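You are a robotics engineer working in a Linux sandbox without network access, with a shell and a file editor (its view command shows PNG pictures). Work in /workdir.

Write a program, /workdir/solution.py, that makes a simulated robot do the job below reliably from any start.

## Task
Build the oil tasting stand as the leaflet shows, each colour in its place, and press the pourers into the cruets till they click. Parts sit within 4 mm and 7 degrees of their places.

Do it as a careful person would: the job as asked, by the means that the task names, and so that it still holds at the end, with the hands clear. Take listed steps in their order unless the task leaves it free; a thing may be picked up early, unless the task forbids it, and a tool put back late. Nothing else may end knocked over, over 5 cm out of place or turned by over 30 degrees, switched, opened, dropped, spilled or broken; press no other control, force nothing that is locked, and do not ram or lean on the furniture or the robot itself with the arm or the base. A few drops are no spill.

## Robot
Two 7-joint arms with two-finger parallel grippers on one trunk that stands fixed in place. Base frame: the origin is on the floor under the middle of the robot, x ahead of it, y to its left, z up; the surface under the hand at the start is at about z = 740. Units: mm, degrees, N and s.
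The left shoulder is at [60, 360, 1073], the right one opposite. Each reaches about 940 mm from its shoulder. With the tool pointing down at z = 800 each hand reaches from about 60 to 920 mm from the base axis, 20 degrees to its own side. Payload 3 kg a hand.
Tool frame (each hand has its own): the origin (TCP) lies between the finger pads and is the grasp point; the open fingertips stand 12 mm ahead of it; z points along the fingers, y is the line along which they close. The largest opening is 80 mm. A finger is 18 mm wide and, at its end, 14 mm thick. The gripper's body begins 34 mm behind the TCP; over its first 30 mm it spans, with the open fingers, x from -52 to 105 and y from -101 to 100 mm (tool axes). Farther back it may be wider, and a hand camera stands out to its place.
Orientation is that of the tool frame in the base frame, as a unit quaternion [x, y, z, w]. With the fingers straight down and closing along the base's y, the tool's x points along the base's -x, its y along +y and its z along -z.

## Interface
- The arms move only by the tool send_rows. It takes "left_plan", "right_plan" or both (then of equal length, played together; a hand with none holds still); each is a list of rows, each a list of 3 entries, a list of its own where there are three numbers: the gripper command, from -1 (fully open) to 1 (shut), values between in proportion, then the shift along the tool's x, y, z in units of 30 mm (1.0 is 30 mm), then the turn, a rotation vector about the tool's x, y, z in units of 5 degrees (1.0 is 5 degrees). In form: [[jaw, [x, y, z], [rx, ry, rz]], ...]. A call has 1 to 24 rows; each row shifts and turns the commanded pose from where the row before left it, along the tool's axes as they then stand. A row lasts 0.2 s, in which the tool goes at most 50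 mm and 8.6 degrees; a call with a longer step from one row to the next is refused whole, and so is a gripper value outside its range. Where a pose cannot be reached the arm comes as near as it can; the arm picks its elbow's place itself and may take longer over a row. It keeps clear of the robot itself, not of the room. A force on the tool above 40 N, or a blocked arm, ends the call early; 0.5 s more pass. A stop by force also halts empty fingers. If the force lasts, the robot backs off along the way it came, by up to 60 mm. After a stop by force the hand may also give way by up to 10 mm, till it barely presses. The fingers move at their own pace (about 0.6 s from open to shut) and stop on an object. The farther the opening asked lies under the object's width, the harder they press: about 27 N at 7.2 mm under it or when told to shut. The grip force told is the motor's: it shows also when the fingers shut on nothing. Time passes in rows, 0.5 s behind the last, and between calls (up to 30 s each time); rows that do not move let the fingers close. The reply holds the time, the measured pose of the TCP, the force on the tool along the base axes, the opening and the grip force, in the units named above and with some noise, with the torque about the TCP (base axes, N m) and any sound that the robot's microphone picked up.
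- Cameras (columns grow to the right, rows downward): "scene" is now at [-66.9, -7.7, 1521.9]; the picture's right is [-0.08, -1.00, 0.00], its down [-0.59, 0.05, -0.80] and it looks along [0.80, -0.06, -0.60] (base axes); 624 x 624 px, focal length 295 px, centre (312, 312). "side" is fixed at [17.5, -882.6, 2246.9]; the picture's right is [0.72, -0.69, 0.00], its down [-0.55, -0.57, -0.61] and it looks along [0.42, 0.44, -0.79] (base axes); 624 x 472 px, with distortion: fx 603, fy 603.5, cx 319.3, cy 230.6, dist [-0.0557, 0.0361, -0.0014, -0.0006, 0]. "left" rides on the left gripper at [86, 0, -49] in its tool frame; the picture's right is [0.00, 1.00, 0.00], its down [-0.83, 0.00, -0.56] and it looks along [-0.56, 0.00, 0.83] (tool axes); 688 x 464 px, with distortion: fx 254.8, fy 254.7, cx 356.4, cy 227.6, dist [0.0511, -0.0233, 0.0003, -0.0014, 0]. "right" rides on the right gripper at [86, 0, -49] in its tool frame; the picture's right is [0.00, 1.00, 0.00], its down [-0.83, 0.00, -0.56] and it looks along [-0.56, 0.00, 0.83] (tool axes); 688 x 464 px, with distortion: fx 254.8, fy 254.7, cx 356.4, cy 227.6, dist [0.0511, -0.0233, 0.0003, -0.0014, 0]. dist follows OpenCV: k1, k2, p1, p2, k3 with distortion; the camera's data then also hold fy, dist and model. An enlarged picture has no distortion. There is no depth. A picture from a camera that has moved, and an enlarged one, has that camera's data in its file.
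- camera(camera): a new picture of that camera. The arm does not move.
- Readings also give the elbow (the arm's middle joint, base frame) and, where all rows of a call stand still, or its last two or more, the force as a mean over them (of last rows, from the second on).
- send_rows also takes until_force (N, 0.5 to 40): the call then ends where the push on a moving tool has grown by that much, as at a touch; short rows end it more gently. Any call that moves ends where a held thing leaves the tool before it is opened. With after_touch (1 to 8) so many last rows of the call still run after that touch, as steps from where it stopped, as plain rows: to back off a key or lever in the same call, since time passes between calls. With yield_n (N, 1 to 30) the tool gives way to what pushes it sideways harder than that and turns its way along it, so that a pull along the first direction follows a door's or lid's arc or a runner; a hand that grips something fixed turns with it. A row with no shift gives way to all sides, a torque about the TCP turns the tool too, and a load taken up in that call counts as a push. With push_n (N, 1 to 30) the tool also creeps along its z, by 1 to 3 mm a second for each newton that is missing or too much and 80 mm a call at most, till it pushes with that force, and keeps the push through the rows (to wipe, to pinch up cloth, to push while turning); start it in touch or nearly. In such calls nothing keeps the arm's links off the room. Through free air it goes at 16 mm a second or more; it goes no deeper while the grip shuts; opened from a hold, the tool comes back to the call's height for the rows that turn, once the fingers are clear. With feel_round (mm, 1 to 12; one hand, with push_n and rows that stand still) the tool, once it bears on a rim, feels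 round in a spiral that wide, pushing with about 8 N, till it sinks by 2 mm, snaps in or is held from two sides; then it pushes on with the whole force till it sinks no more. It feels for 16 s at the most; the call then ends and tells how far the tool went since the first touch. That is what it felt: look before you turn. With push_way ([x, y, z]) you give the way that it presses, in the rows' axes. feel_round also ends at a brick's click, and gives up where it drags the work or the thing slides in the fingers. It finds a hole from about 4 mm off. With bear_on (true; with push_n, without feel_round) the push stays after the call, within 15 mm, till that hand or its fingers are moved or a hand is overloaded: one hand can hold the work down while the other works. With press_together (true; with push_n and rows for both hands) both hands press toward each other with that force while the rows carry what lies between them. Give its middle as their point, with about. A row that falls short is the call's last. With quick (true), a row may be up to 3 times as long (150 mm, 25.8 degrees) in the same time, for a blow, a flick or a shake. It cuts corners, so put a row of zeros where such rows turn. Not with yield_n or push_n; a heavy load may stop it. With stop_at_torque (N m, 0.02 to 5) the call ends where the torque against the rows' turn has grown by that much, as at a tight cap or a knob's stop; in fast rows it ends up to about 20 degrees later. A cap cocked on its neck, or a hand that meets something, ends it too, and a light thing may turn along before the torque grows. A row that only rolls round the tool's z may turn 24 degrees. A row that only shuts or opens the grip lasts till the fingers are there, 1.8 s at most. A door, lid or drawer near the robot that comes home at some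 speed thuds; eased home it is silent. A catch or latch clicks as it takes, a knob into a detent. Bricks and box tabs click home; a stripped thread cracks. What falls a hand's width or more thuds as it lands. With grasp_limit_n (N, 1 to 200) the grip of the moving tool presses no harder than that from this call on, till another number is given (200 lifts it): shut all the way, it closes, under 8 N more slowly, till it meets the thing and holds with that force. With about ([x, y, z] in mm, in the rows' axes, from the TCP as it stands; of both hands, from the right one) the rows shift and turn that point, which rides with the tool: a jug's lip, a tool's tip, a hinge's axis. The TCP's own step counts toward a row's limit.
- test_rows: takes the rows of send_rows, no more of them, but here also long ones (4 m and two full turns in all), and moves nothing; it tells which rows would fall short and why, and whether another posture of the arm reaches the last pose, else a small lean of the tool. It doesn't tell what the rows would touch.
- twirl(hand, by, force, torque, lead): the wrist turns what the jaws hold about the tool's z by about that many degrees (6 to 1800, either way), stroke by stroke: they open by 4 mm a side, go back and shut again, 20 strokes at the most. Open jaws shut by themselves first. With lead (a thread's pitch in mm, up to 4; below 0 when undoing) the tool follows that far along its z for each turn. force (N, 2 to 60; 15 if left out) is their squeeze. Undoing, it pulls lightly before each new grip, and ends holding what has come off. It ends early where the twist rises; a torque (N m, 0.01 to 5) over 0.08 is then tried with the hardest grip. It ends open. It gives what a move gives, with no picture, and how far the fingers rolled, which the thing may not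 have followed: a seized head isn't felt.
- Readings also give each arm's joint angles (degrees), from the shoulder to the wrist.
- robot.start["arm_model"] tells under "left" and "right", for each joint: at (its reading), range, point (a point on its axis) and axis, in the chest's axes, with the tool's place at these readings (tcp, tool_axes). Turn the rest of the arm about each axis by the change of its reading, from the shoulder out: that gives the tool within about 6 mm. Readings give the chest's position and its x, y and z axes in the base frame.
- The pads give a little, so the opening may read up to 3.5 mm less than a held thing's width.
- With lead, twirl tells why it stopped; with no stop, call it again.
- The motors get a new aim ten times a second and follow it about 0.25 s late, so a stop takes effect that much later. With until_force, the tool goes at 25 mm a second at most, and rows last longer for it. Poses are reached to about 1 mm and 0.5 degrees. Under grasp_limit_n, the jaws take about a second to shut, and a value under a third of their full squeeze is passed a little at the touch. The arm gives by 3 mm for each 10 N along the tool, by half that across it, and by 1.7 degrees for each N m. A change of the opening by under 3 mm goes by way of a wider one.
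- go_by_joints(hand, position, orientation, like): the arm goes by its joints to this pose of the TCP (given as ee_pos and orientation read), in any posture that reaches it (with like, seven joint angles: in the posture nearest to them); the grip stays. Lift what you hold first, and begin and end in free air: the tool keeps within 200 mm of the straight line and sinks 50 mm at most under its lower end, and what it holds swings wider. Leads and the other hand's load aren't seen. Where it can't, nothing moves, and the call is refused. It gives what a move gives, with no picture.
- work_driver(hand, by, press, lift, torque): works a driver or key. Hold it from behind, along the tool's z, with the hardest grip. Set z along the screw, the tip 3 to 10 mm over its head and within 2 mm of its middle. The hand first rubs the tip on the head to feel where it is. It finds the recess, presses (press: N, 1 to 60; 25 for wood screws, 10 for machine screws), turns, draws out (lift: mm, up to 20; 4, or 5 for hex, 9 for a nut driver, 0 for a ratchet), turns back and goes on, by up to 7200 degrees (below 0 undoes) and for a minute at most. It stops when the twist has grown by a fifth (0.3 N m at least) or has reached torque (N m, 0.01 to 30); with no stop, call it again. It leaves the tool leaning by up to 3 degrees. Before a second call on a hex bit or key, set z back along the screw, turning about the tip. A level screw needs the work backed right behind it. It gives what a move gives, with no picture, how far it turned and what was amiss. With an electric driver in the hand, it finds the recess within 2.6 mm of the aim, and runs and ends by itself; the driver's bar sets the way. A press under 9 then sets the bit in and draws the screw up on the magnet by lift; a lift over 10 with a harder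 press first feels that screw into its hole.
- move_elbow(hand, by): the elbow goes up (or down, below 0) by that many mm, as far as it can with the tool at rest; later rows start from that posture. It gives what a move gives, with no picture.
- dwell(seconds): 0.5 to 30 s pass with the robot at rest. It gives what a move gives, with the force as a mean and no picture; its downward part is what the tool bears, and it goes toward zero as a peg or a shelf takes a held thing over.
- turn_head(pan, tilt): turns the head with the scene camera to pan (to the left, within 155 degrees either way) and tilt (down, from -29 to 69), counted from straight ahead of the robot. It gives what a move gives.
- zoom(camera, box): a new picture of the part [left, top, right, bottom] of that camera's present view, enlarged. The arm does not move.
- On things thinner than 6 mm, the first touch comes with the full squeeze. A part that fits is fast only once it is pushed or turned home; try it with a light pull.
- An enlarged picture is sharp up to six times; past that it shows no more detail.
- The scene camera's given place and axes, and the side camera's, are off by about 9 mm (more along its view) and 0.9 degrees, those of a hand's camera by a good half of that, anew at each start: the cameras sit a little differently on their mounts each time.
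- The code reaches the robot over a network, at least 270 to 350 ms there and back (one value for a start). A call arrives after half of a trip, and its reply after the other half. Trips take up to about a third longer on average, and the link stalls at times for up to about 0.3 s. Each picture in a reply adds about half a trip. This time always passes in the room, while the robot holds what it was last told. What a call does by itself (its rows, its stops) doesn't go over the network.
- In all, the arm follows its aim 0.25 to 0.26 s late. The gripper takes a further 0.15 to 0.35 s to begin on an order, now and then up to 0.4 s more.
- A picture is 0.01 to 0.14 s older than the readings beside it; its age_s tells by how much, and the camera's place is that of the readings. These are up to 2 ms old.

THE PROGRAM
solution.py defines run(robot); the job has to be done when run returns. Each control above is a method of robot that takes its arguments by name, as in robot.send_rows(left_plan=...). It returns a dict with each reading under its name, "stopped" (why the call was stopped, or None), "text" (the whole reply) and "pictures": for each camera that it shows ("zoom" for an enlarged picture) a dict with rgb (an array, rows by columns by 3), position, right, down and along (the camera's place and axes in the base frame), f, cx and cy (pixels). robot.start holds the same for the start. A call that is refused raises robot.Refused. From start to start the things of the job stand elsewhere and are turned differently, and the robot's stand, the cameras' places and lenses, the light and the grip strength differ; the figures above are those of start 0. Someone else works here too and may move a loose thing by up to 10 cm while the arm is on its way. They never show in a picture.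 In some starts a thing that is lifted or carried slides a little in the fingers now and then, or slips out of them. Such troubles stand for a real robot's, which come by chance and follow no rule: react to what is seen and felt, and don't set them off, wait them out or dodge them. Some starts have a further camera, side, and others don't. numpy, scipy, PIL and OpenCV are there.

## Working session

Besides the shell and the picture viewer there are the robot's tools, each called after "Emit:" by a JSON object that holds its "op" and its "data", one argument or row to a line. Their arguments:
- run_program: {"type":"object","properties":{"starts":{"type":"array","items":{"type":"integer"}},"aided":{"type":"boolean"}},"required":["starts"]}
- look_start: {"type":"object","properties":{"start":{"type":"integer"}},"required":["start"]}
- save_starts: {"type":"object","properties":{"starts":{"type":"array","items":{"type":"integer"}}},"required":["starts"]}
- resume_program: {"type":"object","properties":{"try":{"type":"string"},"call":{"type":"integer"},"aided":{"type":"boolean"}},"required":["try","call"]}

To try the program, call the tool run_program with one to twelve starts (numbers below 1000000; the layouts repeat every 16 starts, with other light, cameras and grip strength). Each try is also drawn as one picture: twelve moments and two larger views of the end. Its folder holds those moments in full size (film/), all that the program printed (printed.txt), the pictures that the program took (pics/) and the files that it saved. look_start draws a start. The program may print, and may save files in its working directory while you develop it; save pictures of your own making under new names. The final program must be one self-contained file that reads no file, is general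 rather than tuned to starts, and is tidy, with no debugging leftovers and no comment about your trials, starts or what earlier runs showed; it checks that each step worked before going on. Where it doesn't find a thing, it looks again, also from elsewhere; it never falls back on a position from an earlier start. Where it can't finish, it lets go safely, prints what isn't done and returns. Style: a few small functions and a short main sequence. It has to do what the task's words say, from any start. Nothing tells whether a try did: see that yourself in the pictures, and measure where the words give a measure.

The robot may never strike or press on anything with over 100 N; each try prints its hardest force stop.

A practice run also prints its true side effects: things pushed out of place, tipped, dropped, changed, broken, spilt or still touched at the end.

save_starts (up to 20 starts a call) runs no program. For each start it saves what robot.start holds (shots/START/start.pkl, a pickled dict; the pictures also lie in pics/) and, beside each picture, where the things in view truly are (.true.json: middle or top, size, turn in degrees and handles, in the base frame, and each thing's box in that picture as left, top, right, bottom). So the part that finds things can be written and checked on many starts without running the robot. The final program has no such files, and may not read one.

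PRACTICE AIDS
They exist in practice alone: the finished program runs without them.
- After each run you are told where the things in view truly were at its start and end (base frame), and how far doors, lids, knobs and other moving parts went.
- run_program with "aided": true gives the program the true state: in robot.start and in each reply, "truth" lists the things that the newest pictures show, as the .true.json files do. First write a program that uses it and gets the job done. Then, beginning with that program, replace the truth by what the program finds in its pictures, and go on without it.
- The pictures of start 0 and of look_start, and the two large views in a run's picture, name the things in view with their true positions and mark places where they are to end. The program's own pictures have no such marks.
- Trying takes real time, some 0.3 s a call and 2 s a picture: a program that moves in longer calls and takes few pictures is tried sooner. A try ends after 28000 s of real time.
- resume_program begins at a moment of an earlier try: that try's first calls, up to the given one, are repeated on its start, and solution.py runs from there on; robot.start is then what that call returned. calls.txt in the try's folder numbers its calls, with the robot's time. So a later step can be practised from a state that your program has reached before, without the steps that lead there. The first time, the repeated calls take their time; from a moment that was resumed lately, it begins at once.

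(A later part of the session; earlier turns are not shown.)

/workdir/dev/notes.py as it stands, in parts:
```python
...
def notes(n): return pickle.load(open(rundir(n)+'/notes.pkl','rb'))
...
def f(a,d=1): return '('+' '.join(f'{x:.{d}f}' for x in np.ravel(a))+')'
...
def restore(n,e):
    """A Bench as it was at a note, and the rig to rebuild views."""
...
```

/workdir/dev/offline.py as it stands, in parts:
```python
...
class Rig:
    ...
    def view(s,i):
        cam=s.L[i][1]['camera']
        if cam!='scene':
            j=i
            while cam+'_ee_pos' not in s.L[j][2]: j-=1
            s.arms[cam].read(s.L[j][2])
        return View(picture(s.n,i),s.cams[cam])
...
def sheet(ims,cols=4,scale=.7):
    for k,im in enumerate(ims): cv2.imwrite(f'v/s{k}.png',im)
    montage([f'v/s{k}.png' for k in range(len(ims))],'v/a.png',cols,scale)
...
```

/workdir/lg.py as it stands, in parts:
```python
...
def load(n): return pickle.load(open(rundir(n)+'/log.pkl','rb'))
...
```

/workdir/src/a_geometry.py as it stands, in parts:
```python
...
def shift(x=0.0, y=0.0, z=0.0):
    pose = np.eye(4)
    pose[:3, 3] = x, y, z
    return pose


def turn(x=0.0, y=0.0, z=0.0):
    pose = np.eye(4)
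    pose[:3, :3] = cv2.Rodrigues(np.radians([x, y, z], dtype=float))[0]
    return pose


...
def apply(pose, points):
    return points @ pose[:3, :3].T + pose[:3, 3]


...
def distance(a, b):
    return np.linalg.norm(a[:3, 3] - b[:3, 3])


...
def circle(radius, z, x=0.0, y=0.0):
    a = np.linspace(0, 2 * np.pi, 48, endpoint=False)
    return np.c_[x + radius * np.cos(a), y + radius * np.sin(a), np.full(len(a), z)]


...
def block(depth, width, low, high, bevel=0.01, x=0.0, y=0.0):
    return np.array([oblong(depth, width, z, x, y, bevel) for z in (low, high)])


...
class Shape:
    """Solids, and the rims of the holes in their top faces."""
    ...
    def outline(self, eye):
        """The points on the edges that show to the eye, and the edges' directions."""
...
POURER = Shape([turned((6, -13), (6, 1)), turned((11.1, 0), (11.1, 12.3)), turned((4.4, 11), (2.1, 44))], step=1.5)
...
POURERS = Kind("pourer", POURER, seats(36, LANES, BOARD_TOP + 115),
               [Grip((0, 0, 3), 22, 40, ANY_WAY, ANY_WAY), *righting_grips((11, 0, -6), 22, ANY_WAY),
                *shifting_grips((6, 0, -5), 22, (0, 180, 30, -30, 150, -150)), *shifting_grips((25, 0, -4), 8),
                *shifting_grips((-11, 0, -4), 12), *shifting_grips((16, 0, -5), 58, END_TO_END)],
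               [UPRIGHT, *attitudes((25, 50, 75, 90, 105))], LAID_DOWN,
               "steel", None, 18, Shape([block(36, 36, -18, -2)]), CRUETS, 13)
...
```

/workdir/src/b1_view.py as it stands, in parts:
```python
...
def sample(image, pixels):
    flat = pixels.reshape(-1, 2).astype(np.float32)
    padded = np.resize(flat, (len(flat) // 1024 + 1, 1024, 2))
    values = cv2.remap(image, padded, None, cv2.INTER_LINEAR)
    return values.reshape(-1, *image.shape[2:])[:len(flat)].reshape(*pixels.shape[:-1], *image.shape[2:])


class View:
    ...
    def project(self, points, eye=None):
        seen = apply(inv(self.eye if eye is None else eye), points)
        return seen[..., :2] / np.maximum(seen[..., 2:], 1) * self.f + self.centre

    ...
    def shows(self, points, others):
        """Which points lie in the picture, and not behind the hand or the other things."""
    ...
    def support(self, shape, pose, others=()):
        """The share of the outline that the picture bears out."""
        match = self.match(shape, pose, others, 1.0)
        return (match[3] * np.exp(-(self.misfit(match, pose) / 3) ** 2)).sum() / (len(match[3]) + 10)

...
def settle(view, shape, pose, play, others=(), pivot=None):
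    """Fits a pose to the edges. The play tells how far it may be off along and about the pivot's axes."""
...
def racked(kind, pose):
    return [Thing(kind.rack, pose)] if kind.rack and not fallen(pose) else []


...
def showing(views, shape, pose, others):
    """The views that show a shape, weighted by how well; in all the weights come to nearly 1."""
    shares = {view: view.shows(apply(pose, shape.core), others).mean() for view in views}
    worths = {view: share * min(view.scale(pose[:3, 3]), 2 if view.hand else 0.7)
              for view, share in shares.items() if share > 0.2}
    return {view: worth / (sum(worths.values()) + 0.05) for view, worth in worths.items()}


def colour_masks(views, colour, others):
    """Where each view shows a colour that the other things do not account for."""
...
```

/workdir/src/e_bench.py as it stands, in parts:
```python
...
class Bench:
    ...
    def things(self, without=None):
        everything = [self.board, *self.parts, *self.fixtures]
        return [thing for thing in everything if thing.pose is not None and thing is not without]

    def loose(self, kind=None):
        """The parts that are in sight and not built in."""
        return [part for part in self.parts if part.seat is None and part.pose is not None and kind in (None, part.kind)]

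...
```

View /workdir/v/a.png

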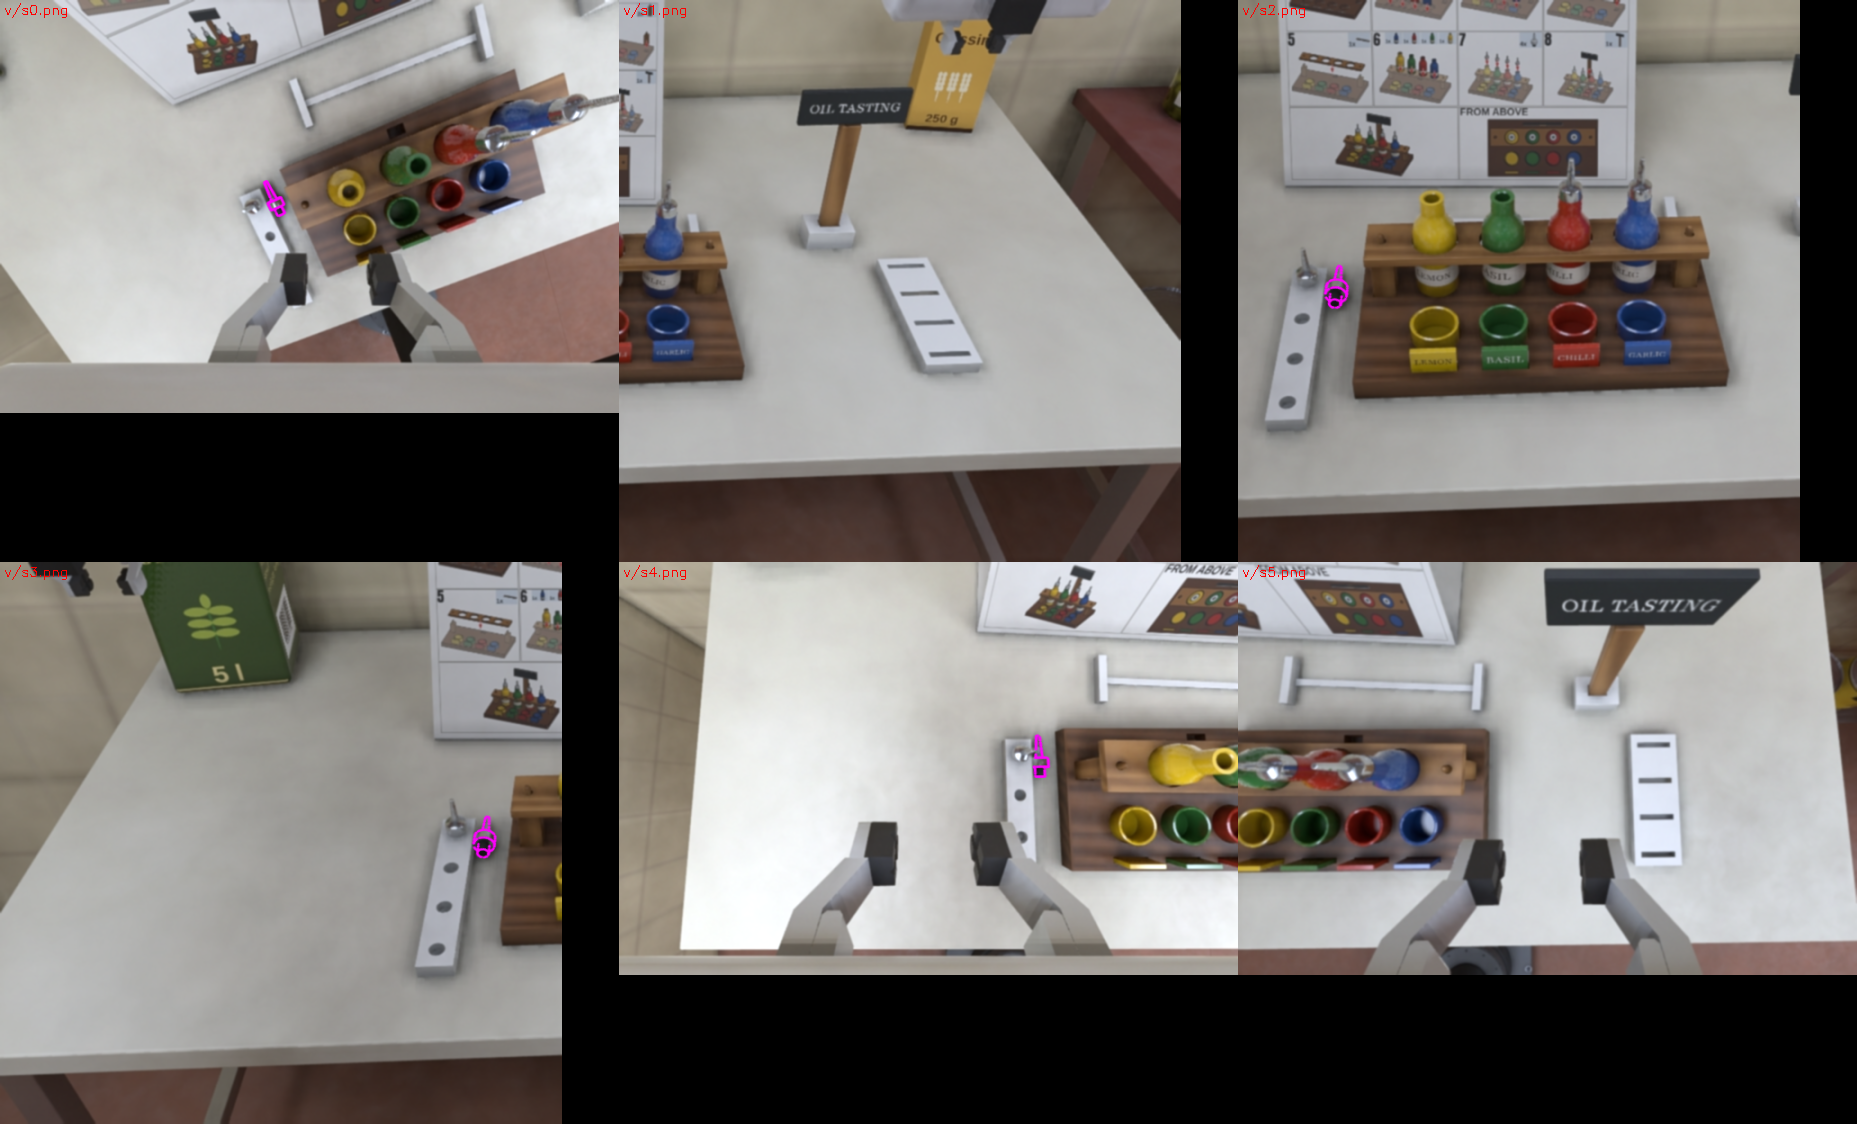

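```bash
cd /workdir; export OMP_NUM_THREADS=1 OPENBLAS_NUM_THREADS=1; rm -f v/a.png; cat > dev/t_tmp.py <<'EOF'
from notes import *
n=(16,400); L=load(n); e=[e for e in notes(n) if e['tag']=='search' and e['call']==377][-1]; b=restore(n,e)
V=[b.rig.view(i) for i in (368,374,377,395)]
def stand(h,w,H=12,D=70,W=14,Y=115): return Shape([block(w,2*Y,0,h),block(D,W,0,H,y=Y),block(D,W,0,H,y=-Y)],step=3)
pose=shift(883,-76,b.table)@turn(z=-2)
ims=[]
for v in V:
    p=v.project(apply(pose,np.array([(0,-110,0),(0,110,0.)]))); 
    for c in p:
        x,y=c.round().astype(int)
        if 35<x<650 and 35<y<430:
            im=(v.rgb*190).clip(0,255).astype(np.uint8)[y-35:y+35,x-35:x+35,::-1]; ims.append(cv2.resize(im,None,fx=6,fy=6,interpolation=cv2.INTER_CUBIC))
sheet(ims,4,1)
for h in (2,4,6,8,10,12):
    best_=max((np.mean([v.support(s,settle(v,s,pose@shift(dx),(0.01,0.01,0,0,0,0.01)),b.things()) for v in V]),w,dx) for w in (9,10,11,12) for s in [Shape([block(w,200,0,h)],step=3)] for dx in (-2,-1,0,1,2))
    print(h,best_)
EOF
python3 dev/t_tmp.py
```

```text
2 (np.float64(0.6821142916783995), 9, 0)
4 (np.float64(0.6225700860094863), 9, 0)
6 (np.float64(0.5976071525027463), 9, -1)
8 (np.float64(0.5545068585868788), 9, -2)
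10 (np.float64(0.5083519441756408), 9, -2)
12 (np.float64(0.47538445032279264), 12, -2)
```

View /workdir/v/a.png

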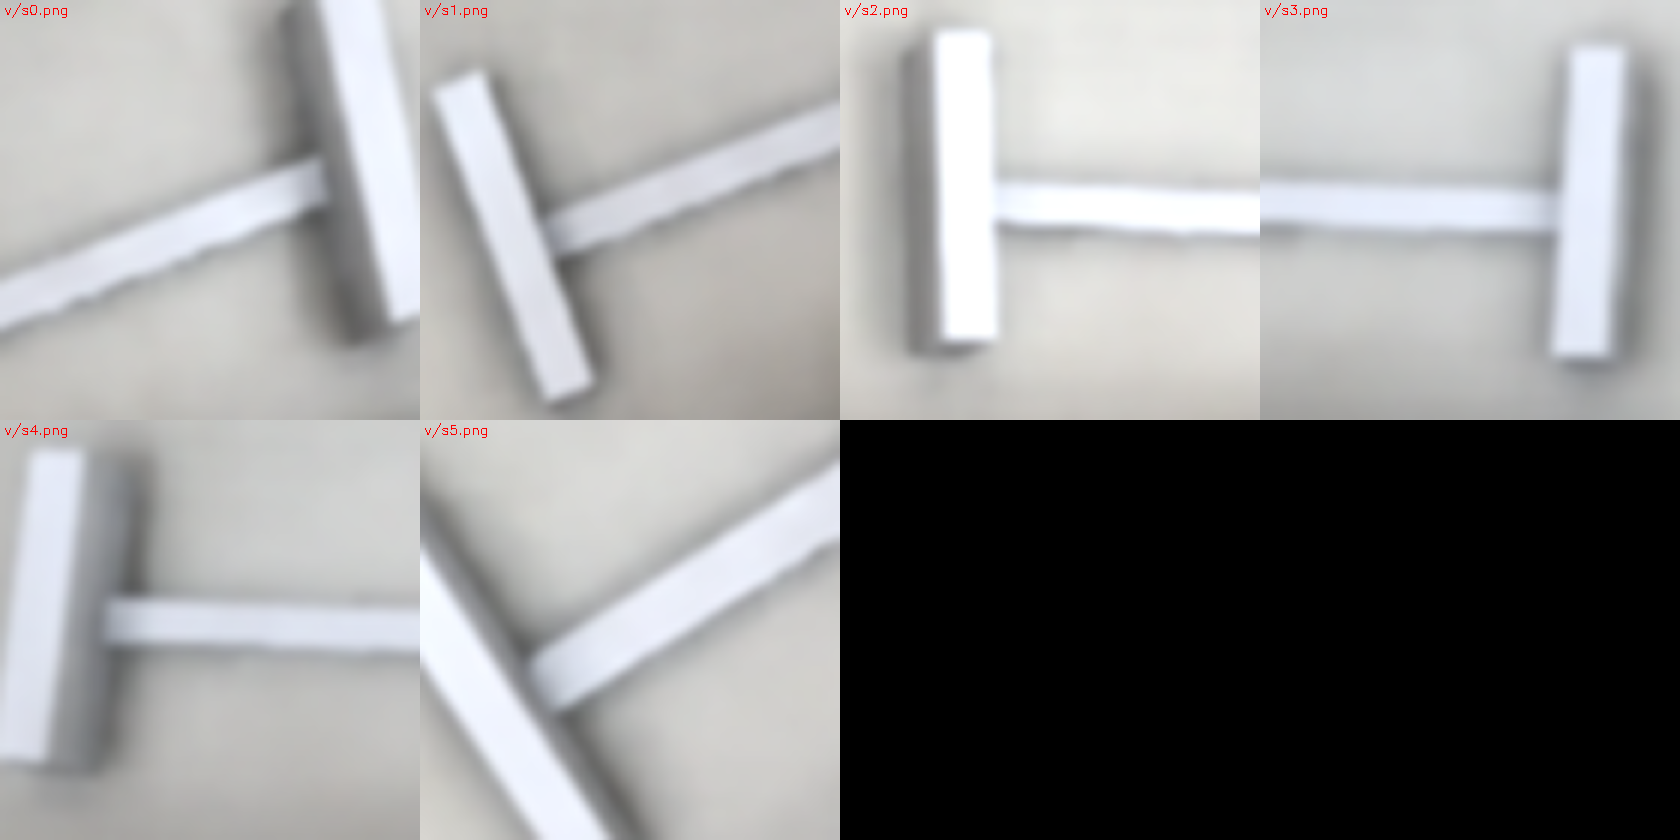

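```bash
cd /workdir; export OMP_NUM_THREADS=1 OPENBLAS_NUM_THREADS=1; python3 dev/notes.py "
tell((16,406),412,520,name='sign'); calls((16,406),414,432)
" | cut -c1-170
```

```text
412 plan slate sign (16.02)(863 -384 745) right 6 [ 20.  20. -88.] 0
416 fallen slate sign (0.48)(865 -385 745) 0
416 fallen slate sign (0.51)(866 -383 745) 0.08
416 pre slate sign (0.48) d(2.5 -1.4 0.0) r(0.0 0.0 -0.1) vsT(0.3 -0.3 -0.2) 
418 down slate sign  d(0.2 0.0 -0.3) r(0.2 0.1 0.2) 
423 hold slate sign (0.47) d(-0.2 0.7 -0.4) r(-0.2 0.2 0.4) vsT(0.6 1.4 20.9) 
426 aim slate sign  d(2.4 0.1 21.2) r(-0.1 -0.4 0.2) 
427 lowered slate sign  d(1.5 -0.6 21.2) r(-0.2 -0.1 0.3) 
428 felt slate sign  d(1.6 -0.8 20.9) r(-0.0 -0.1 -1.1) 
431 hold slate sign (0.50) d(-1.0 -5.5 -19.0) r(-1.7 0.4 -0.4) vsT(0.4 -4.9 2.4) tilt1 
433 hold slate sign (0.61) d(0.3 -0.1 0.1) r(0.0 0.0 -0.2) vsT(0.4 -1.5 4.4) tilt3 
436 aim slate sign  d(1.8 -0.8 17.8) r(0.1 -0.2 -0.1) 
437 lowered slate sign  d(1.2 -1.0 15.5) r(0.0 -0.1 -0.2) 
438 felt slate sign  d(5.0 -2.9 14.7) r(0.6 -0.2 -0.5) 
441 hold slate sign (0.44) d(-0.7 -2.7 -7.8) r(-0.5 0.2 -0.3) vsT(3.0 -5.3 -2.9) tilt4 
443 hold slate sign (0.52) d(-1.9 1.6 -0.4) r(0.3 0.4 0.3) vsT(1.2 -2.9 -2.1) tilt4 
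446 aim slate sign  d(-0.9 0.1 16.9) r(0.2 0.4 -0.1) 
447 lowered slate sign  d(0.4 -1.1 6.8) r(0.2 0.3 0.0) 
448 yield slate sign  d(-0.4 -0.9 6.5) r(0.5 0.6 -0.0) 
451 hold slate sign (0.59) d(-0.3 0.7 0.2) r(0.2 0.1 -0.1) vsT(0.6 -4.0 -3.1) tilt4 
454 aim slate sign  d(-0.2 1.0 17.3) r(0.0 -0.0 0.2) 
455 lowered slate sign  d(0.3 0.5 7.0) r(0.0 -0.0 0.2) 
456 felt slate sign  d(4.3 -2.6 6.2) r(0.1 0.1 0.1) 
457 yield slate sign  d(4.5 -2.5 6.2) r(0.2 0.0 0.1) 
460 hold slate sign (0.58) d(-1.8 4.6 0.4) r(1.2 0.5 -0.0) vsT(0.7 -1.0 -1.3) tilt5 
479 fallen slate sign (0.56)(851 -372 761) 0
479 pre slate sign (0.56) d(1.6 11.9 -0.0) r(0.0 0.0 0.2) vsT(0.1 1.6 -6.5) 
480 plan slate sign (13.68)(851 -372 761) right 5 [ 20.  20. -88.] 0
482 fallen slate sign (0.66)(851 -372 761) 0
482 pre slate sign (0.66) d(0.3 0.2 -0.0) r(0.0 0.0 0.1) vsT(0.4 1.8 -6.5) 
484 down slate sign  d(0.2 -0.1 -1.0) r(0.1 -0.1 0.1) 
488 hold slate sign (0.62) d(0.3 0.7 0.7) r(0.3 0.1 0.3) vsT(-0.1 2.3 -5.4) 
491 aim slate sign  d(-0.4 -0.2 17.7) r(0.0 0.1 -0.0) 
492 lowered slate sign  d(-0.7 -0.2 8.3) r(0.2 0.1 -0.1) 
493 felt slate sign  d(1.0 -1.3 7.5) r(0.4 -0.4 -0.9) 
494 yield slate sign  d(0.0 -1.7 7.4) r(0.2 -0.1 -0.1) 
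497 hold slate sign (0.61) d(0.4 0.7 0.5) r(0.2 -0.1 -0.1) vsT(0.5 2.1 -6.6) 
500 aim slate sign  d(0.1 0.1 17.4) r(0.3 0.3 0.2) 
501 lowered slate sign  d(-0.2 0.7 8.2) r(0.4 0.2 0.2) 
502 felt slate sign  d(-2.4 1.3 7.2) r(-0.1 -0.4 0.2) 
503 yield slate sign  d(-2.3 1.5 7.4) r(0.2 -0.3 0.3) 
506 hold slate sign (0.62) d(-0.2 -0.9 0.3) r(-0.2 -0.0 0.1) vsT(1.3 1.8 -6.2) 
509 aim slate sign  d(-0.5 -0.2 16.7) r(0.3 0.1 0.4) 
510 lowered slate sign  d(0.1 -0.2 7.7) r(0.3 0.1 0.4) 
511 felt slate sign  d(0.9 1.0 -6.4) r(-0.8 -0.9 0.1) 
514 after slate sign (0.48) d(0.0 -0.7 0.0) r(0.0 0.0 -0.0) vsT(0.2 -0.7 -0.2) 
414 send_ {} l n=3 [720.3, 429.9, 1102.0] F[-0.19, -0.02, -0.06] g29.9  
415 send_ {} r n=19 [852.0, -392.4, 998.1] F[0.22, 0.02, -0.14] g38.1  
416 zoom {'camera': 'right', 'box': [0, 0, 688, 464]} 
417 send_ {} r n=3 [854.3, -394.9, 989.9] F[0.35, -0.08, -0.2] g38.1  
418 send_ {'until_force': 6} r n=10 [854.8, -395.3, 948.9] F[1.3, 0.2, -0.9] g38.1  
419 send_ {} r n=1 [854.7, -395.2, 948.1] F[0.17, 0.1, -0.28] g7.8  
420 send_ {} r n=6 [855.1, -396.2, 998.1] F[0.6, -0.4, -0.8] g7.4  
421 send_ {} r n=24 [800.5, -56.9, 979.1] F[0.3, 0.4, -0.3] g7.4  
422 send_ {} r n=2 [800.5, -56.8, 978.9] F[-0.49, 0.43, -0.68] g7.4  
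423 zoom {'camera': 'right', 'box': [0, 0, 688, 464]} 
424 send_ {} r n=3 [800.3, -58.8, 975.2] F[0.1, 0.71, 0.01] g7.4  
425 send_ {} r n=2 [800.6, -57.8, 975.0] F[-0.1, -0.3, 4.7] g7.4  
426 send_ {} r n=2 [800.4, -58.5, 975.0] F[0.0, 0.5, 8.9] g7.4  
427 send_ {'until_force': 5} r n=15 [800.6, -58.6, 975.0] F[0.3, 0.7, 1.1] g7.4 stopped in row 4 (right hand): the force on the tool changed by as muc 
428 send_ {'push_n': 7, 'feel_round': 2.5} r n=3 [800.3, -59.4, 974.7] F[-0.15, -0.19, 6.14] g7.5  [[0.3, -1.3, -0.4]]
429 send_ {} r n=2 [799.3, -59.2, 976.0] F[0.2, -0.1, -0.7] g7.5  
430 send_ {} r n=3 [800.3, -59.3, 979.4] F[-0.39, -0.16, -0.63] g7.5  
431 zoom {'camera': 'right', 'box': [0, 0, 688, 464]} 
432 send_ {} r n=14 [798.8, -59.2, 999.0] F[-0.2, -0.34, -0.79] g7.5  
```

```bash
cd /workdir; export OMP_NUM_THREADS=1 OPENBLAS_NUM_THREADS=1; python3 dev/notes.py "
tell((16,408),427,552,tags=['plan','pre','hold','host','lowered','pressed','after','trouble','search','yield','felt'],name='pourer'); calls((16,408),432,452)
" | cut -c1-170
```

```text
427 plan steel pourer (4.45)(777 189 758) left 0 [-14. -54. -28.] 45
430 pre steel pourer (0.52) d(1.0 1.2 0.0) r(0.0 0.0 0.0) 
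436 hold steel pourer (0.47) d(-2.3 -0.9 -4.7) r(0.2 2.4 -0.0) 
438 hold steel pourer (0.41) d(1.4 0.2 -6.5) r(0.3 -1.1 -0.0) 
440 hold steel pourer (0.46) d(-0.1 0.6 -0.4) r(0.4 -0.0 0.0) 
444 lowered steel pourer  d(0.1 0.3 1.4) r(-0.1 0.0 0.1) 
445 pressed steel pourer (10.00) d(-0.1 -0.2 0.6) r(-0.1 -0.4 0.1) 
446 pressed steel pourer (18.00) d(-1.7 -1.4 -8.0) r(-0.3 -0.6 -0.2) 
449 after steel pourer (0.56) d(-0.9 -1.9 0.0) r(0.0 0.0 0.0) 
463 pre steel pourer (0.34) d(-2.9 -0.8 0.0) r(0.0 0.0 0.0) 
464 plan steel pourer (3.16)(756 51 879) left 0 [ -5. -20. -30.] 45
467 pre steel pourer (0.43) d(-0.5 -0.0 0.0) r(0.0 0.0 -0.0) 
473 hold steel pourer (0.54) d(0.6 -0.5 0.0) r(0.3 2.4 -0.0) 
477 lowered steel pourer  d(0.5 -0.3 4.4) r(0.1 -0.1 -0.0) 
478 yield steel pourer  d(0.3 0.2 3.6) r(-0.1 0.0 -0.1) 
479 pressed steel pourer (10.00) d(-1.3 -0.2 -1.4) r(0.3 1.2 -0.1) 
480 pressed steel pourer (18.00) d(-1.4 -0.3 -2.5) r(0.2 0.8 -0.0) 
483 after steel pourer (0.55) d(1.6 -0.2 0.0) r(0.0 0.0 0.0) 
496 pre steel pourer (0.44) d(-1.8 -0.1 0.0) r(0.0 0.0 0.0) 
497 plan steel pourer (2.72)(758 51 879) left 0 [-14. -33. -44.] 45
501 pre steel pourer (0.41) d(-1.5 -0.4 0.0) r(0.0 0.0 0.0) 
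507 hold steel pourer (0.46) d(1.8 -1.7 -0.3) r(-0.0 -1.0 -0.0) 
511 lowered steel pourer  d(-0.7 -1.2 -1.5) r(0.3 -0.1 0.1) 
512 pressed steel pourer (10.00) d(0.5 -1.4 -4.4) r(0.1 -0.4 0.2) 
513 pressed steel pourer (18.00) d(1.0 -1.6 -4.6) r(-0.0 -0.7 0.2) 
516 after steel pourer (0.77) d(0.6 -0.4 0.0) r(0.0 0.0 0.0) 
531 pre steel pourer (0.53) d(-1.1 0.3 0.0) r(0.0 0.0 -0.0) 
532 plan steel pourer (2.75)(759 51 879) left 0 [-14. -33. -44.] 45
536 pre steel pourer (0.53) d(1.4 -0.5 0.0) r(0.0 0.0 -0.0) 
542 hold steel pourer (0.61) d(-0.5 0.0 0.6) r(-0.1 -0.1 -0.0) 
546 lowered steel pourer  d(0.4 -0.8 -0.6) r(-0.3 0.3 -0.4) 
549 after steel pourer (0.78) d(-0.3 -0.8 0.0) r(0.0 0.0 -0.0) snap
432 send_ {'until_force': 6} l n=12 [777.3, 191.8, 775.3] F[-1.0, 0.0, 0.2] g39.7  
433 send_ {} l n=1 [777.3, 191.8, 775.3] F[-0.31, 0.07, 0.04] g21.6  
434 send_ {} l n=7 [777.2, 192.6, 833.8] F[0.3, 0.4, 0.5] g21.6  
435 send_ {} l n=15 [756.7, 50.3, 921.0] F[0.07, -0.29, -0.5] g21.6  
436 zoom {'camera': 'left', 'box': [89, 127, 588, 464]} 
437 send_ {} l n=3 [757.1, 53.0, 925.9] F[0.31, 0.1, 0.26] g21.6  
438 zoom {'camera': 'left', 'box': [107, 146, 578, 464]} 
439 send_ {} l n=3 [756.6, 51.8, 933.4] F[-0.11, -0.04, -0.46] g21.6  
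440 zoom {'camera': 'left', 'box': [126, 170, 561, 464]} 
441 send_ {} l n=3 [758.1, 54.4, 928.2] F[0.31, 0.04, 0.09] g21.6  
442 send_ {} l n=2 [758.3, 54.4, 926.1] F[-0.1, 0.4, 0.2] g21.6  
443 send_ {} l n=2 [758.1, 54.4, 923.7] F[-0.3, -0.3, -0.3] g21.6  
444 send_ {'until_force': 5} l n=12 [758.5, 54.6, 909.3] F[0.4, 0.1, -0.3] g21.6 stopped in row 11 (left hand): the force on the tool changed by as muc 
445 send_ {'push_n': 10, 'yield_n': 1} l n=8 [758.1, 54.1, 908.5] F[-0.78, 0.55, 8.92] g22.0  
446 send_ {'push_n': 18, 'yield_n': 1} l n=8 [756.4, 53.0, 899.9] F[-1.64, -0.13, 13.16] g22.1  
447 send_ {} l n=1 [755.7, 53.1, 899.8] F[-0.09, 0.06, 0.24] g30.2  
448 send_ {} l n=7 [757.1, 54.1, 971.6] F[0.1, -0.3, -0.4] g30.2  
449 zoom {'camera': 'left', 'box': [270, 280, 427, 386]} 
450 send_ {} l n=1 [757.1, 54.2, 971.5] F[0.06, -0.2, -0.16] g38.0  
451 send_ {} l n=7 [757.4, 53.5, 1053.6] F[0.3, 0.9, -0.7] g38.0  
452 zoom {'camera': 'left', 'box': [0, 0, 688, 464]} 
```

```bash
cd /workdir; export OMP_NUM_THREADS=1 OPENBLAS_NUM_THREADS=1; python3 dev/notes.py "
import collections,re
L=load((16,408))
for i in range(369,552):
    if L[i][2].get('heard'): print(i,L[i][2]['heard'],{k:v for k,v in L[i][1].items() if not k.endswith('plan')},end=' | ')
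print(); calls((16,408),469,471); calls((16,408),477,480); calls((16,408),503,505); calls((16,408),511,513); calls((16,408),538,540); calls((16,408),546,546)
print(load((16,406))[493][2]['text'][:700]); print([k for k in load((16,406))[493][2]])
for n,cs in (((16,406),(428,438,456,493,502,511)),((16,401),[e['call'] for e in notes((16,401)) if e['tag']=='felt']),((15,307),[e['call'] for e in notes((15,307)) if e['tag']=='felt'])):
  for c in cs: print(n,c,[l for l in load(n)[c][2]['text'].split('\n') if 'felt' in l or 'feel' in l or 'went' in l or 'stop' in l])
" | cut -c1-420
```

```text
386 snap {'until_force': 5} | 406 snap {'until_force': 5} | 423 snap {'until_force': 5} | 546 snap {'until_force': 5} | 
469 send_ {'until_force': 6} l n=12 [755.3, 50.8, 896.2] F[-0.7, -0.4, -0.1] g39.8  
470 send_ {} l n=1 [755.2, 50.7, 896.3] F[-0.14, -0.06, 0.03] g21.9  
471 send_ {} l n=7 [755.2, 50.4, 955.3] F[0.3, -0.1, -0.2] g21.9  
477 send_ {'until_force': 5} l n=12 [757.1, 51.3, 900.6] F[0.1, 0.5, 0.6] g21.9 stopped in row 9 (left hand): the force on the tool changed by as much 
478 send_ {'push_n': 7, 'yield_n': 1} l n=8 [757.0, 51.9, 899.8] F[-0.67, -0.25, 5.57] g21.9  
479 send_ {'push_n': 10, 'yield_n': 1} l n=8 [755.7, 51.3, 894.9] F[-1.53, -0.52, 8.12] g21.9  
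480 send_ {'push_n': 18, 'yield_n': 1} l n=8 [755.5, 51.3, 893.8] F[-0.37, -0.34, 16.04] g21.9  
503 send_ {'until_force': 6} l n=11 [756.6, 51.6, 898.1] F[-0.1, 0.9, -0.2] g40.0  
504 send_ {} l n=1 [756.5, 51.5, 898.3] F[0.21, -0.17, 0.11] g22.1  
505 send_ {} l n=7 [755.8, 51.4, 956.2] F[0.0, -1.1, 0.0] g22.1  
511 send_ {'until_force': 5} l n=12 [756.8, 51.6, 897.2] F[-0.3, -0.3, -0.1] g21.9 stopped in row 12 (left hand): the force on the tool changed by as muc 
512 send_ {'push_n': 10, 'yield_n': 1} l n=8 [757.9, 51.4, 894.3] F[-0.18, -0.57, 7.75] g21.8  
513 send_ {'push_n': 18, 'yield_n': 1} l n=8 [758.3, 51.3, 894.0] F[0.01, 0.06, 16.31] g21.8  
538 send_ {'until_force': 6} l n=12 [759.1, 50.0, 895.8] F[-0.3, -0.5, -0.5] g40.0  
539 send_ {} l n=1 [759.1, 50.0, 895.8] F[0.04, 0.1, 0.18] g21.9  
540 send_ {} l n=7 [759.9, 51.2, 954.6] F[-1.0, -0.1, 0.3] g21.9  
546 send_ {'until_force': 5} l n=12 [758.9, 50.5, 894.6] F[-1.1, 0.2, -0.4] g21.9 stopped in row 11 (left hand): the force on the tool changed by as muc ['snap']
time_s: 1067.5
left_ee_pos: [720.8, 430.6, 1103.9]
left_orientation: [0.996, -0.001, 0.087, 0.001]
left_force: [-0.3, 0.6, -0.8]
left_mean force: [-0.08, 0.0, -0.07]
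left_torque: [0.01, 0.01, 0.01]
left_finger_gap: 29.9
left_gripper_force: 0.1
left_joint angles: [27.7, 17.1, -38.4, 98.0, 14.2, 59.2, -195.0]
left_elbow: [220.9, 334.5, 1357.0]
right_ee_pos: [798.8, -60.1, 960.5]
right_orientation: [-0.685, 0.696, 0.149, 0.158]
right_force: [-0.5, 2.6, 5.5]
right_mean force: [-0.33, 0.24, 6.15]
right_torque: [0.21, 0.0, -0.01]
right_finger_gap: 7.8
right_gripper_force: 27.5
right_joint angles: [2.8, 51.7, 24.1, 64.2, 5.9, 58.3, -74.9]
right_elbow: [354.3, -309.5, 1213.3]
right joints allow a tu
['stopped', 'text', 'time_s', 'left_ee_pos', 'left_orientation', 'left_force', 'left_mean force', 'left_torque', 'left_finger_gap', 'left_gripper_force', 'left_joint angles', 'left_elbow', 'right_ee_pos', 'right_orientation', 'right_force', 'right_mean force', 'right_torque', 'right_finger_gap', 'right_gripper_force', 'right_joint angles', 'right_elbow', "right joints allow a turn about the tool's z of", 'the right t
(16, 406) 428 ['the right tool went since the first touch: [0.3, -1.3, -0.4]']
(16, 406) 438 ['the right tool went since the first touch: [2.9, -4.2, -0.8]']
(16, 406) 456 ['the right tool went since the first touch: [4.4, -3.4, -0.6]']
(16, 406) 493 ['the right tool went since the first touch: [-0.4, -1.9, -0.6]']
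(16, 406) 502 ['the right tool went since the first touch: [-4.5, 2.5, -0.6]']
(16, 406) 511 ['the right tool went since the first touch: [-2.2, 5.1, -14.0]', 'stopped in row 3 (right hand): it sank and bears again, or is held from two sides; the commanded pose is now the measured one']
(16, 401) 83 ['the right tool went since the first touch: [1.0, 0.2, -13.9]', 'stopped in row 3 (right hand): it sank and bears again, or is held from two sides; the commanded pose is now the measured one']
(16, 401) 155 ['the right tool went since the first touch: [-0.6, -0.5, -6.8]', 'stopped in row 3 (right hand): it sank and bears again, or is held from two sides; the commanded pose is now the measured one']
(16, 401) 173 ['the right tool went since the first touch: [-3.4, -2.7, -6.8]', 'stopped in row 3 (right hand): it sank and bears again, or is held from two sides; the commanded pose is now the measured one']
(16, 401) 193 []
(15, 307) 85 ['the right tool went since the first touch: [1.1, 0.6, -13.9]', 'stopped in row 3 (right hand): it sank and bears again, or is held from two sides; the commanded pose is now the measured one']
(15, 307) 239 ['the right tool went since the first touch: [0.0, 3.6, -1.1]']
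(15, 307) 276 ['the right tool went since the first touch: [-1.4, 3.8, -0.6]']
(15, 307) 887 ['the right tool went since the first touch: [-4.4, 2.0, -1.0]']
(15, 307) 912 ['the right tool went since the first touch: [0.9, 4.1, -13.8]', 'stopped in row 3 (right hand): it sank and bears again, or is held from two sides; the commanded pose is now the measured one']
```

```bash
cd /workdir; export OMP_NUM_THREADS=1 OPENBLAS_NUM_THREADS=1; rm -f v/a.png; python3 dev/notes.py "
import collections
C=collections.Counter()
for d in sorted(glob.glob('runs/0*_start*')):
    n=(int(d[5:8]),int(d.split('start')[1]))
    if not os.path.exists(d+'/log.pkl'): continue
    L=load(n)
    for i,l in enumerate(L):
        h=l[2].get('heard') or ''
        if 'snap' in h or 'pop' in h:
            k={k:v for k,v in l[1].items() if not k.endswith('plan') and k!='push_way'}; C[h,str(k)]+=1
            if k!={'until_force':5}: print(n,i,h,k,l[2].get('left_force'))
print(C)
n=(16,408); ims=[]
for c in (436,440,449,473,483,507,516,542,549):
    e=[e for e in notes(n) if e['call']==c][-1]; b=restore(n,e); v=b.rig.view(c); p=[p for p in b.parts if p.kind is POURERS and p.seat is None][0]
    ims.append(draw(v,[(POURER,p.pose)],others=b.things(p)))
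sheet(ims,3,.85)
" | cut -c1-600
```

```text
Traceback (most recent call last):
  File "/workdir/dev/notes.py", line 65, in <module>
    if __name__=='__main__': exec(sys.argv[1])
                             ~~~~^^^^^^^^^^^^^
  File "<string>", line 9, in <module>
KeyError: 2
```

View /workdir/v/a.png

```text
The path /workdir/v/a.png does not exist. Please provide a valid path.
```

```bash
cd /workdir; export OMP_NUM_THREADS=1 OPENBLAS_NUM_THREADS=1; rm -f v/a.png; python3 dev/notes.py "
import collections
C=collections.Counter()
for d in sorted(glob.glob('runs/0*_start*')):
    n=(int(d[5:8]),int(d.split('start')[1]))
    if not os.path.exists(d+'/log.pkl') or n[0]<7: continue
    L=load(n)
    for i,l in enumerate(L):
        h=l[2].get('heard') or ''
        if 'snap' in h or 'pop' in h:
            k={k:v for k,v in l[1].items() if not k.endswith('plan') and k!='push_way'}; C[h,str(k)]+=1
            if k!={'until_force':5}: print(n,i,h,k,l[2].get('left_force'))
print(C)
n=(16,408); ims=[]
for c in (436,440,449,473,483,507,516,542,549):
    e=[e for e in notes(n) if e['call']==c][-1]; b=restore(n,e); v=b.rig.view(c); p=[p for p in b.parts if p.kind is POURERS and p.seat is None][0]
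    ims.append(draw(v,[(POURER,p.pose)],others=b.things(p)))
sheet(ims,3,.85)
" | cut -c1-600
```

```text
(7, 0) 460 snap {} [0.4, -0.1, -0.1]
(7, 0) 508 snap {'until_force': 6} [0.7, -0.4, 0.5]
(7, 0) 513 pop {} [0.1, 0.1, 0.5]
(7, 0) 514 snap {} [0.6, -0.1, -0.3]
(7, 0) 543 snap {} [-0.1, -0.2, 0.0]
(8, 0) 18 snap {} [-0.4, 0.0, 2.6]
(8, 16) 17 snap {} [0.9, 0.6, 2.8]
(8, 16) 60 snap {'until_force': 3} [-0.3, 0.2, 0.9]
(12, 103) 367 snap {'push_n': 8, 'feel_round': 3} [-0.6, 0.6, 0.6]
(16, 410) 377 snap {'push_n': 7, 'feel_round': 2.5} [-0.1, 0.1, 1.7]
Counter({('snap', "{'until_force': 5}"): 95, ('snap', '{}'): 5, ('snap', "{'until_force': 6}"): 1, ('pop', '{}'): 1, ('snap', "{'until_force': 3}"): 1, ('snap', "{'push_n': 8, 'feel_round': 3}"): 1, ('snap', "{'push_n': 7, 'feel_round': 2.5}"): 1})
```

View /workdir/v/a.png

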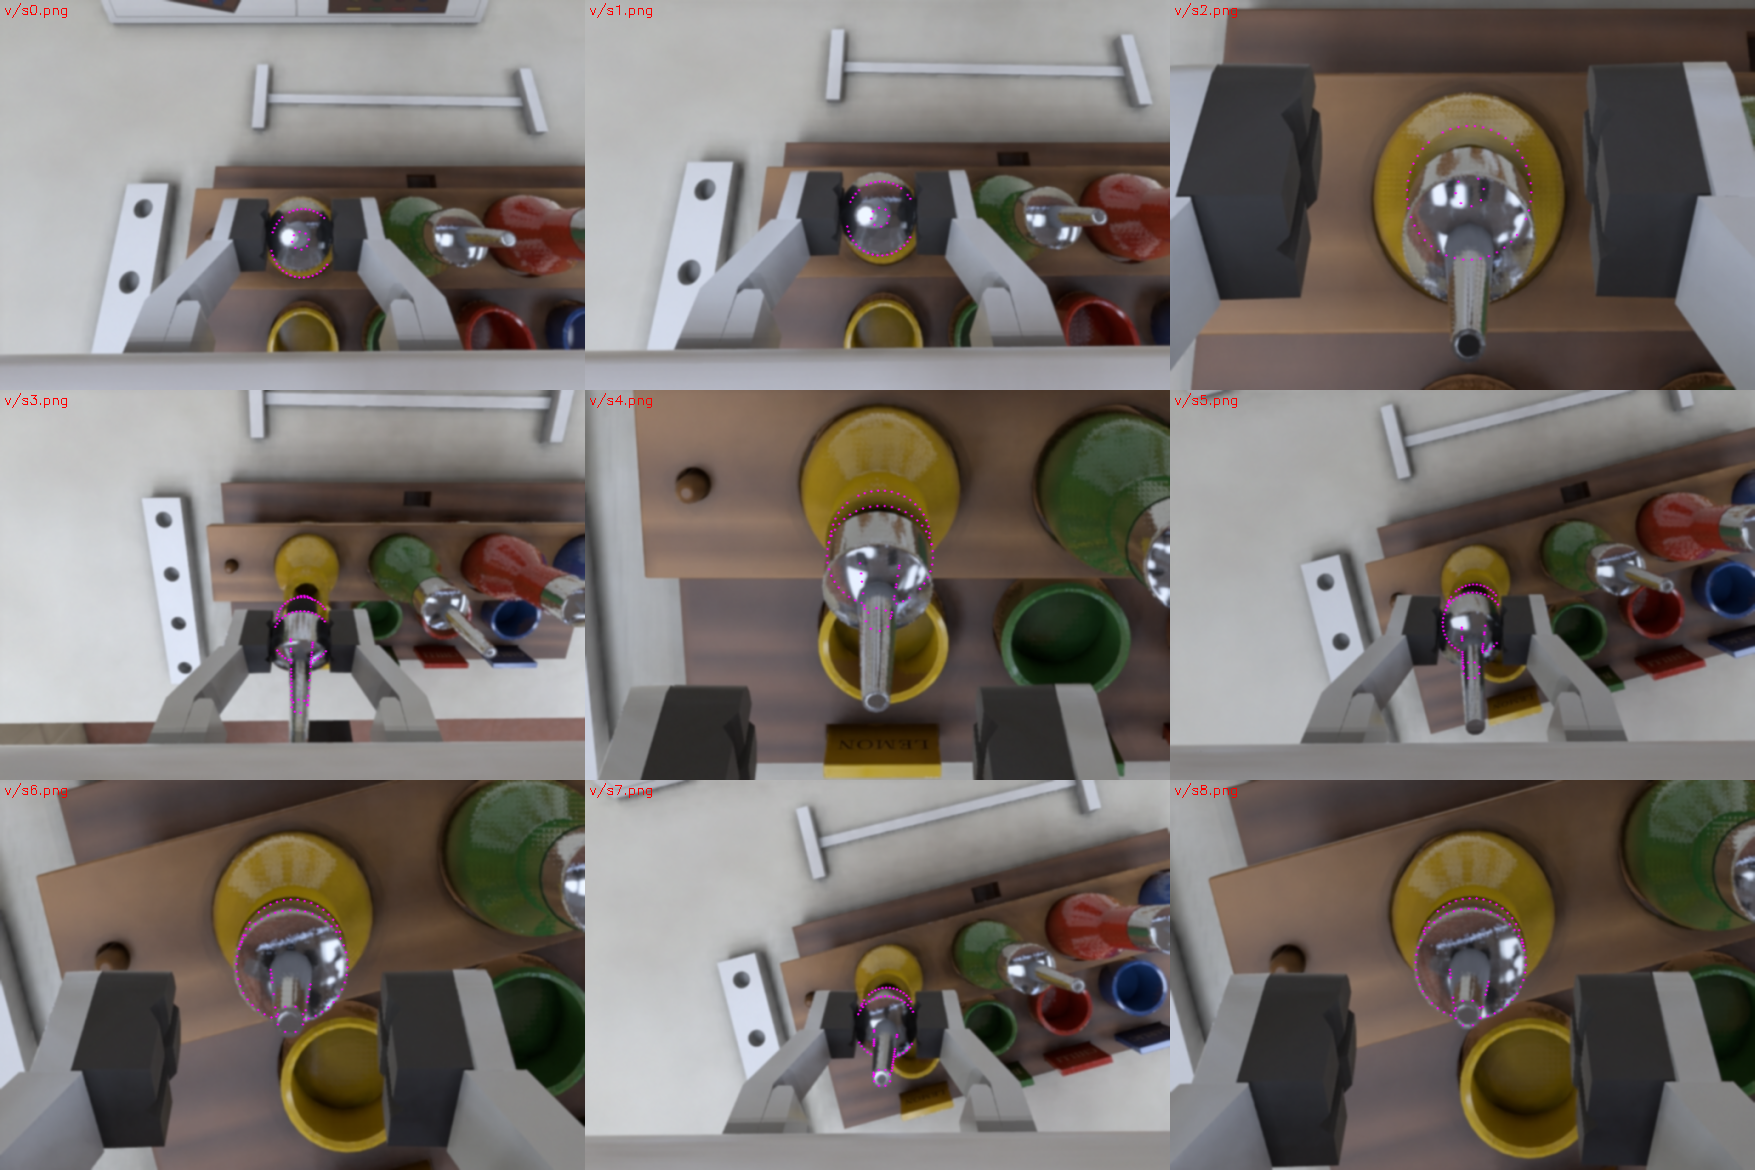

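```bash
cd /workdir; export OMP_NUM_THREADS=1 OPENBLAS_NUM_THREADS=1; rm -f v/a.png; cat > dev/t_tmp.py <<'EOF'
from notes import *
ims=[]
for s,c0 in ((405,384),(407,384),(408,390),(406,380),(411,404),(403,453)):
    n=(16,s); e=[e for e in notes(n) if e['tag']=='pre' and e['call']>c0][0]; b=restore(n,e); v=b.rig.view(e['call'])
    p=min(b.loose(POURERS),key=lambda p:distance(p.pose,e['pose'])); o=b.things(p); m=colour_masks([v],'steel',o); pose=e['pose']; bes=o+racked(POURERS,pose)
    core=apply(pose,POURER.core); fl=sample(m[v],v.project(core))[v.shows(core,bes)]
    print(s,round(e['value'],2),'support',round(v.support(POURER,pose,bes),2),'fill',round(fl.mean(),2),len(fl),'w',list(showing(m,POURER,pose,bes).values()),'n',len(v.outline(POURER,pose,bes)[0]),f((pose-e['expected'])[:3,3]))
    x,y=v.project(apply(pose,POURER.middle)).astype(int); im=(v.rgb*170).clip(0,255).astype(np.uint8)[y-50:y+50,x-50:x+50,::-1]; im=cv2.resize(im,None,fx=5,fy=5,interpolation=cv2.INTER_CUBIC)
    for q in v.outline(POURER,pose,bes)[1]: cv2.circle(im,tuple(((q-(x-50,y-50)+.5)*5).round().astype(int).tolist()),1,(255,0,255),-1)
    ims.append(im)
sheet(ims,3,1)
EOF
python3 dev/t_tmp.py
```

```text
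405 0.34 support 0.35 fill 0.99 35 w [np.float64(0.9614695909536307)] n 84 (5.3 0.5 0.0)
407 0.31 support 0.41 fill 0.99 35 w [np.float64(0.9629671779387122)] n 95 (-1.0 0.1 0.0)
408 0.32 support 0.33 fill 1.0 35 w [np.float64(0.959665200545228)] n 90 (5.3 0.7 0.0)
406 0.38 support 0.39 fill 0.91 35 w [np.float64(0.9604022896770527)] n 85 (3.9 0.8 0.0)
411 0.38 support 0.4 fill 0.94 35 w [np.float64(0.9615414088405041)] n 52 (2.1 1.3 0.0)
403 0.4 support 0.42 fill 0.9 35 w [np.float64(0.958847725700349)] n 87 (0.3 0.3 0.0)
```

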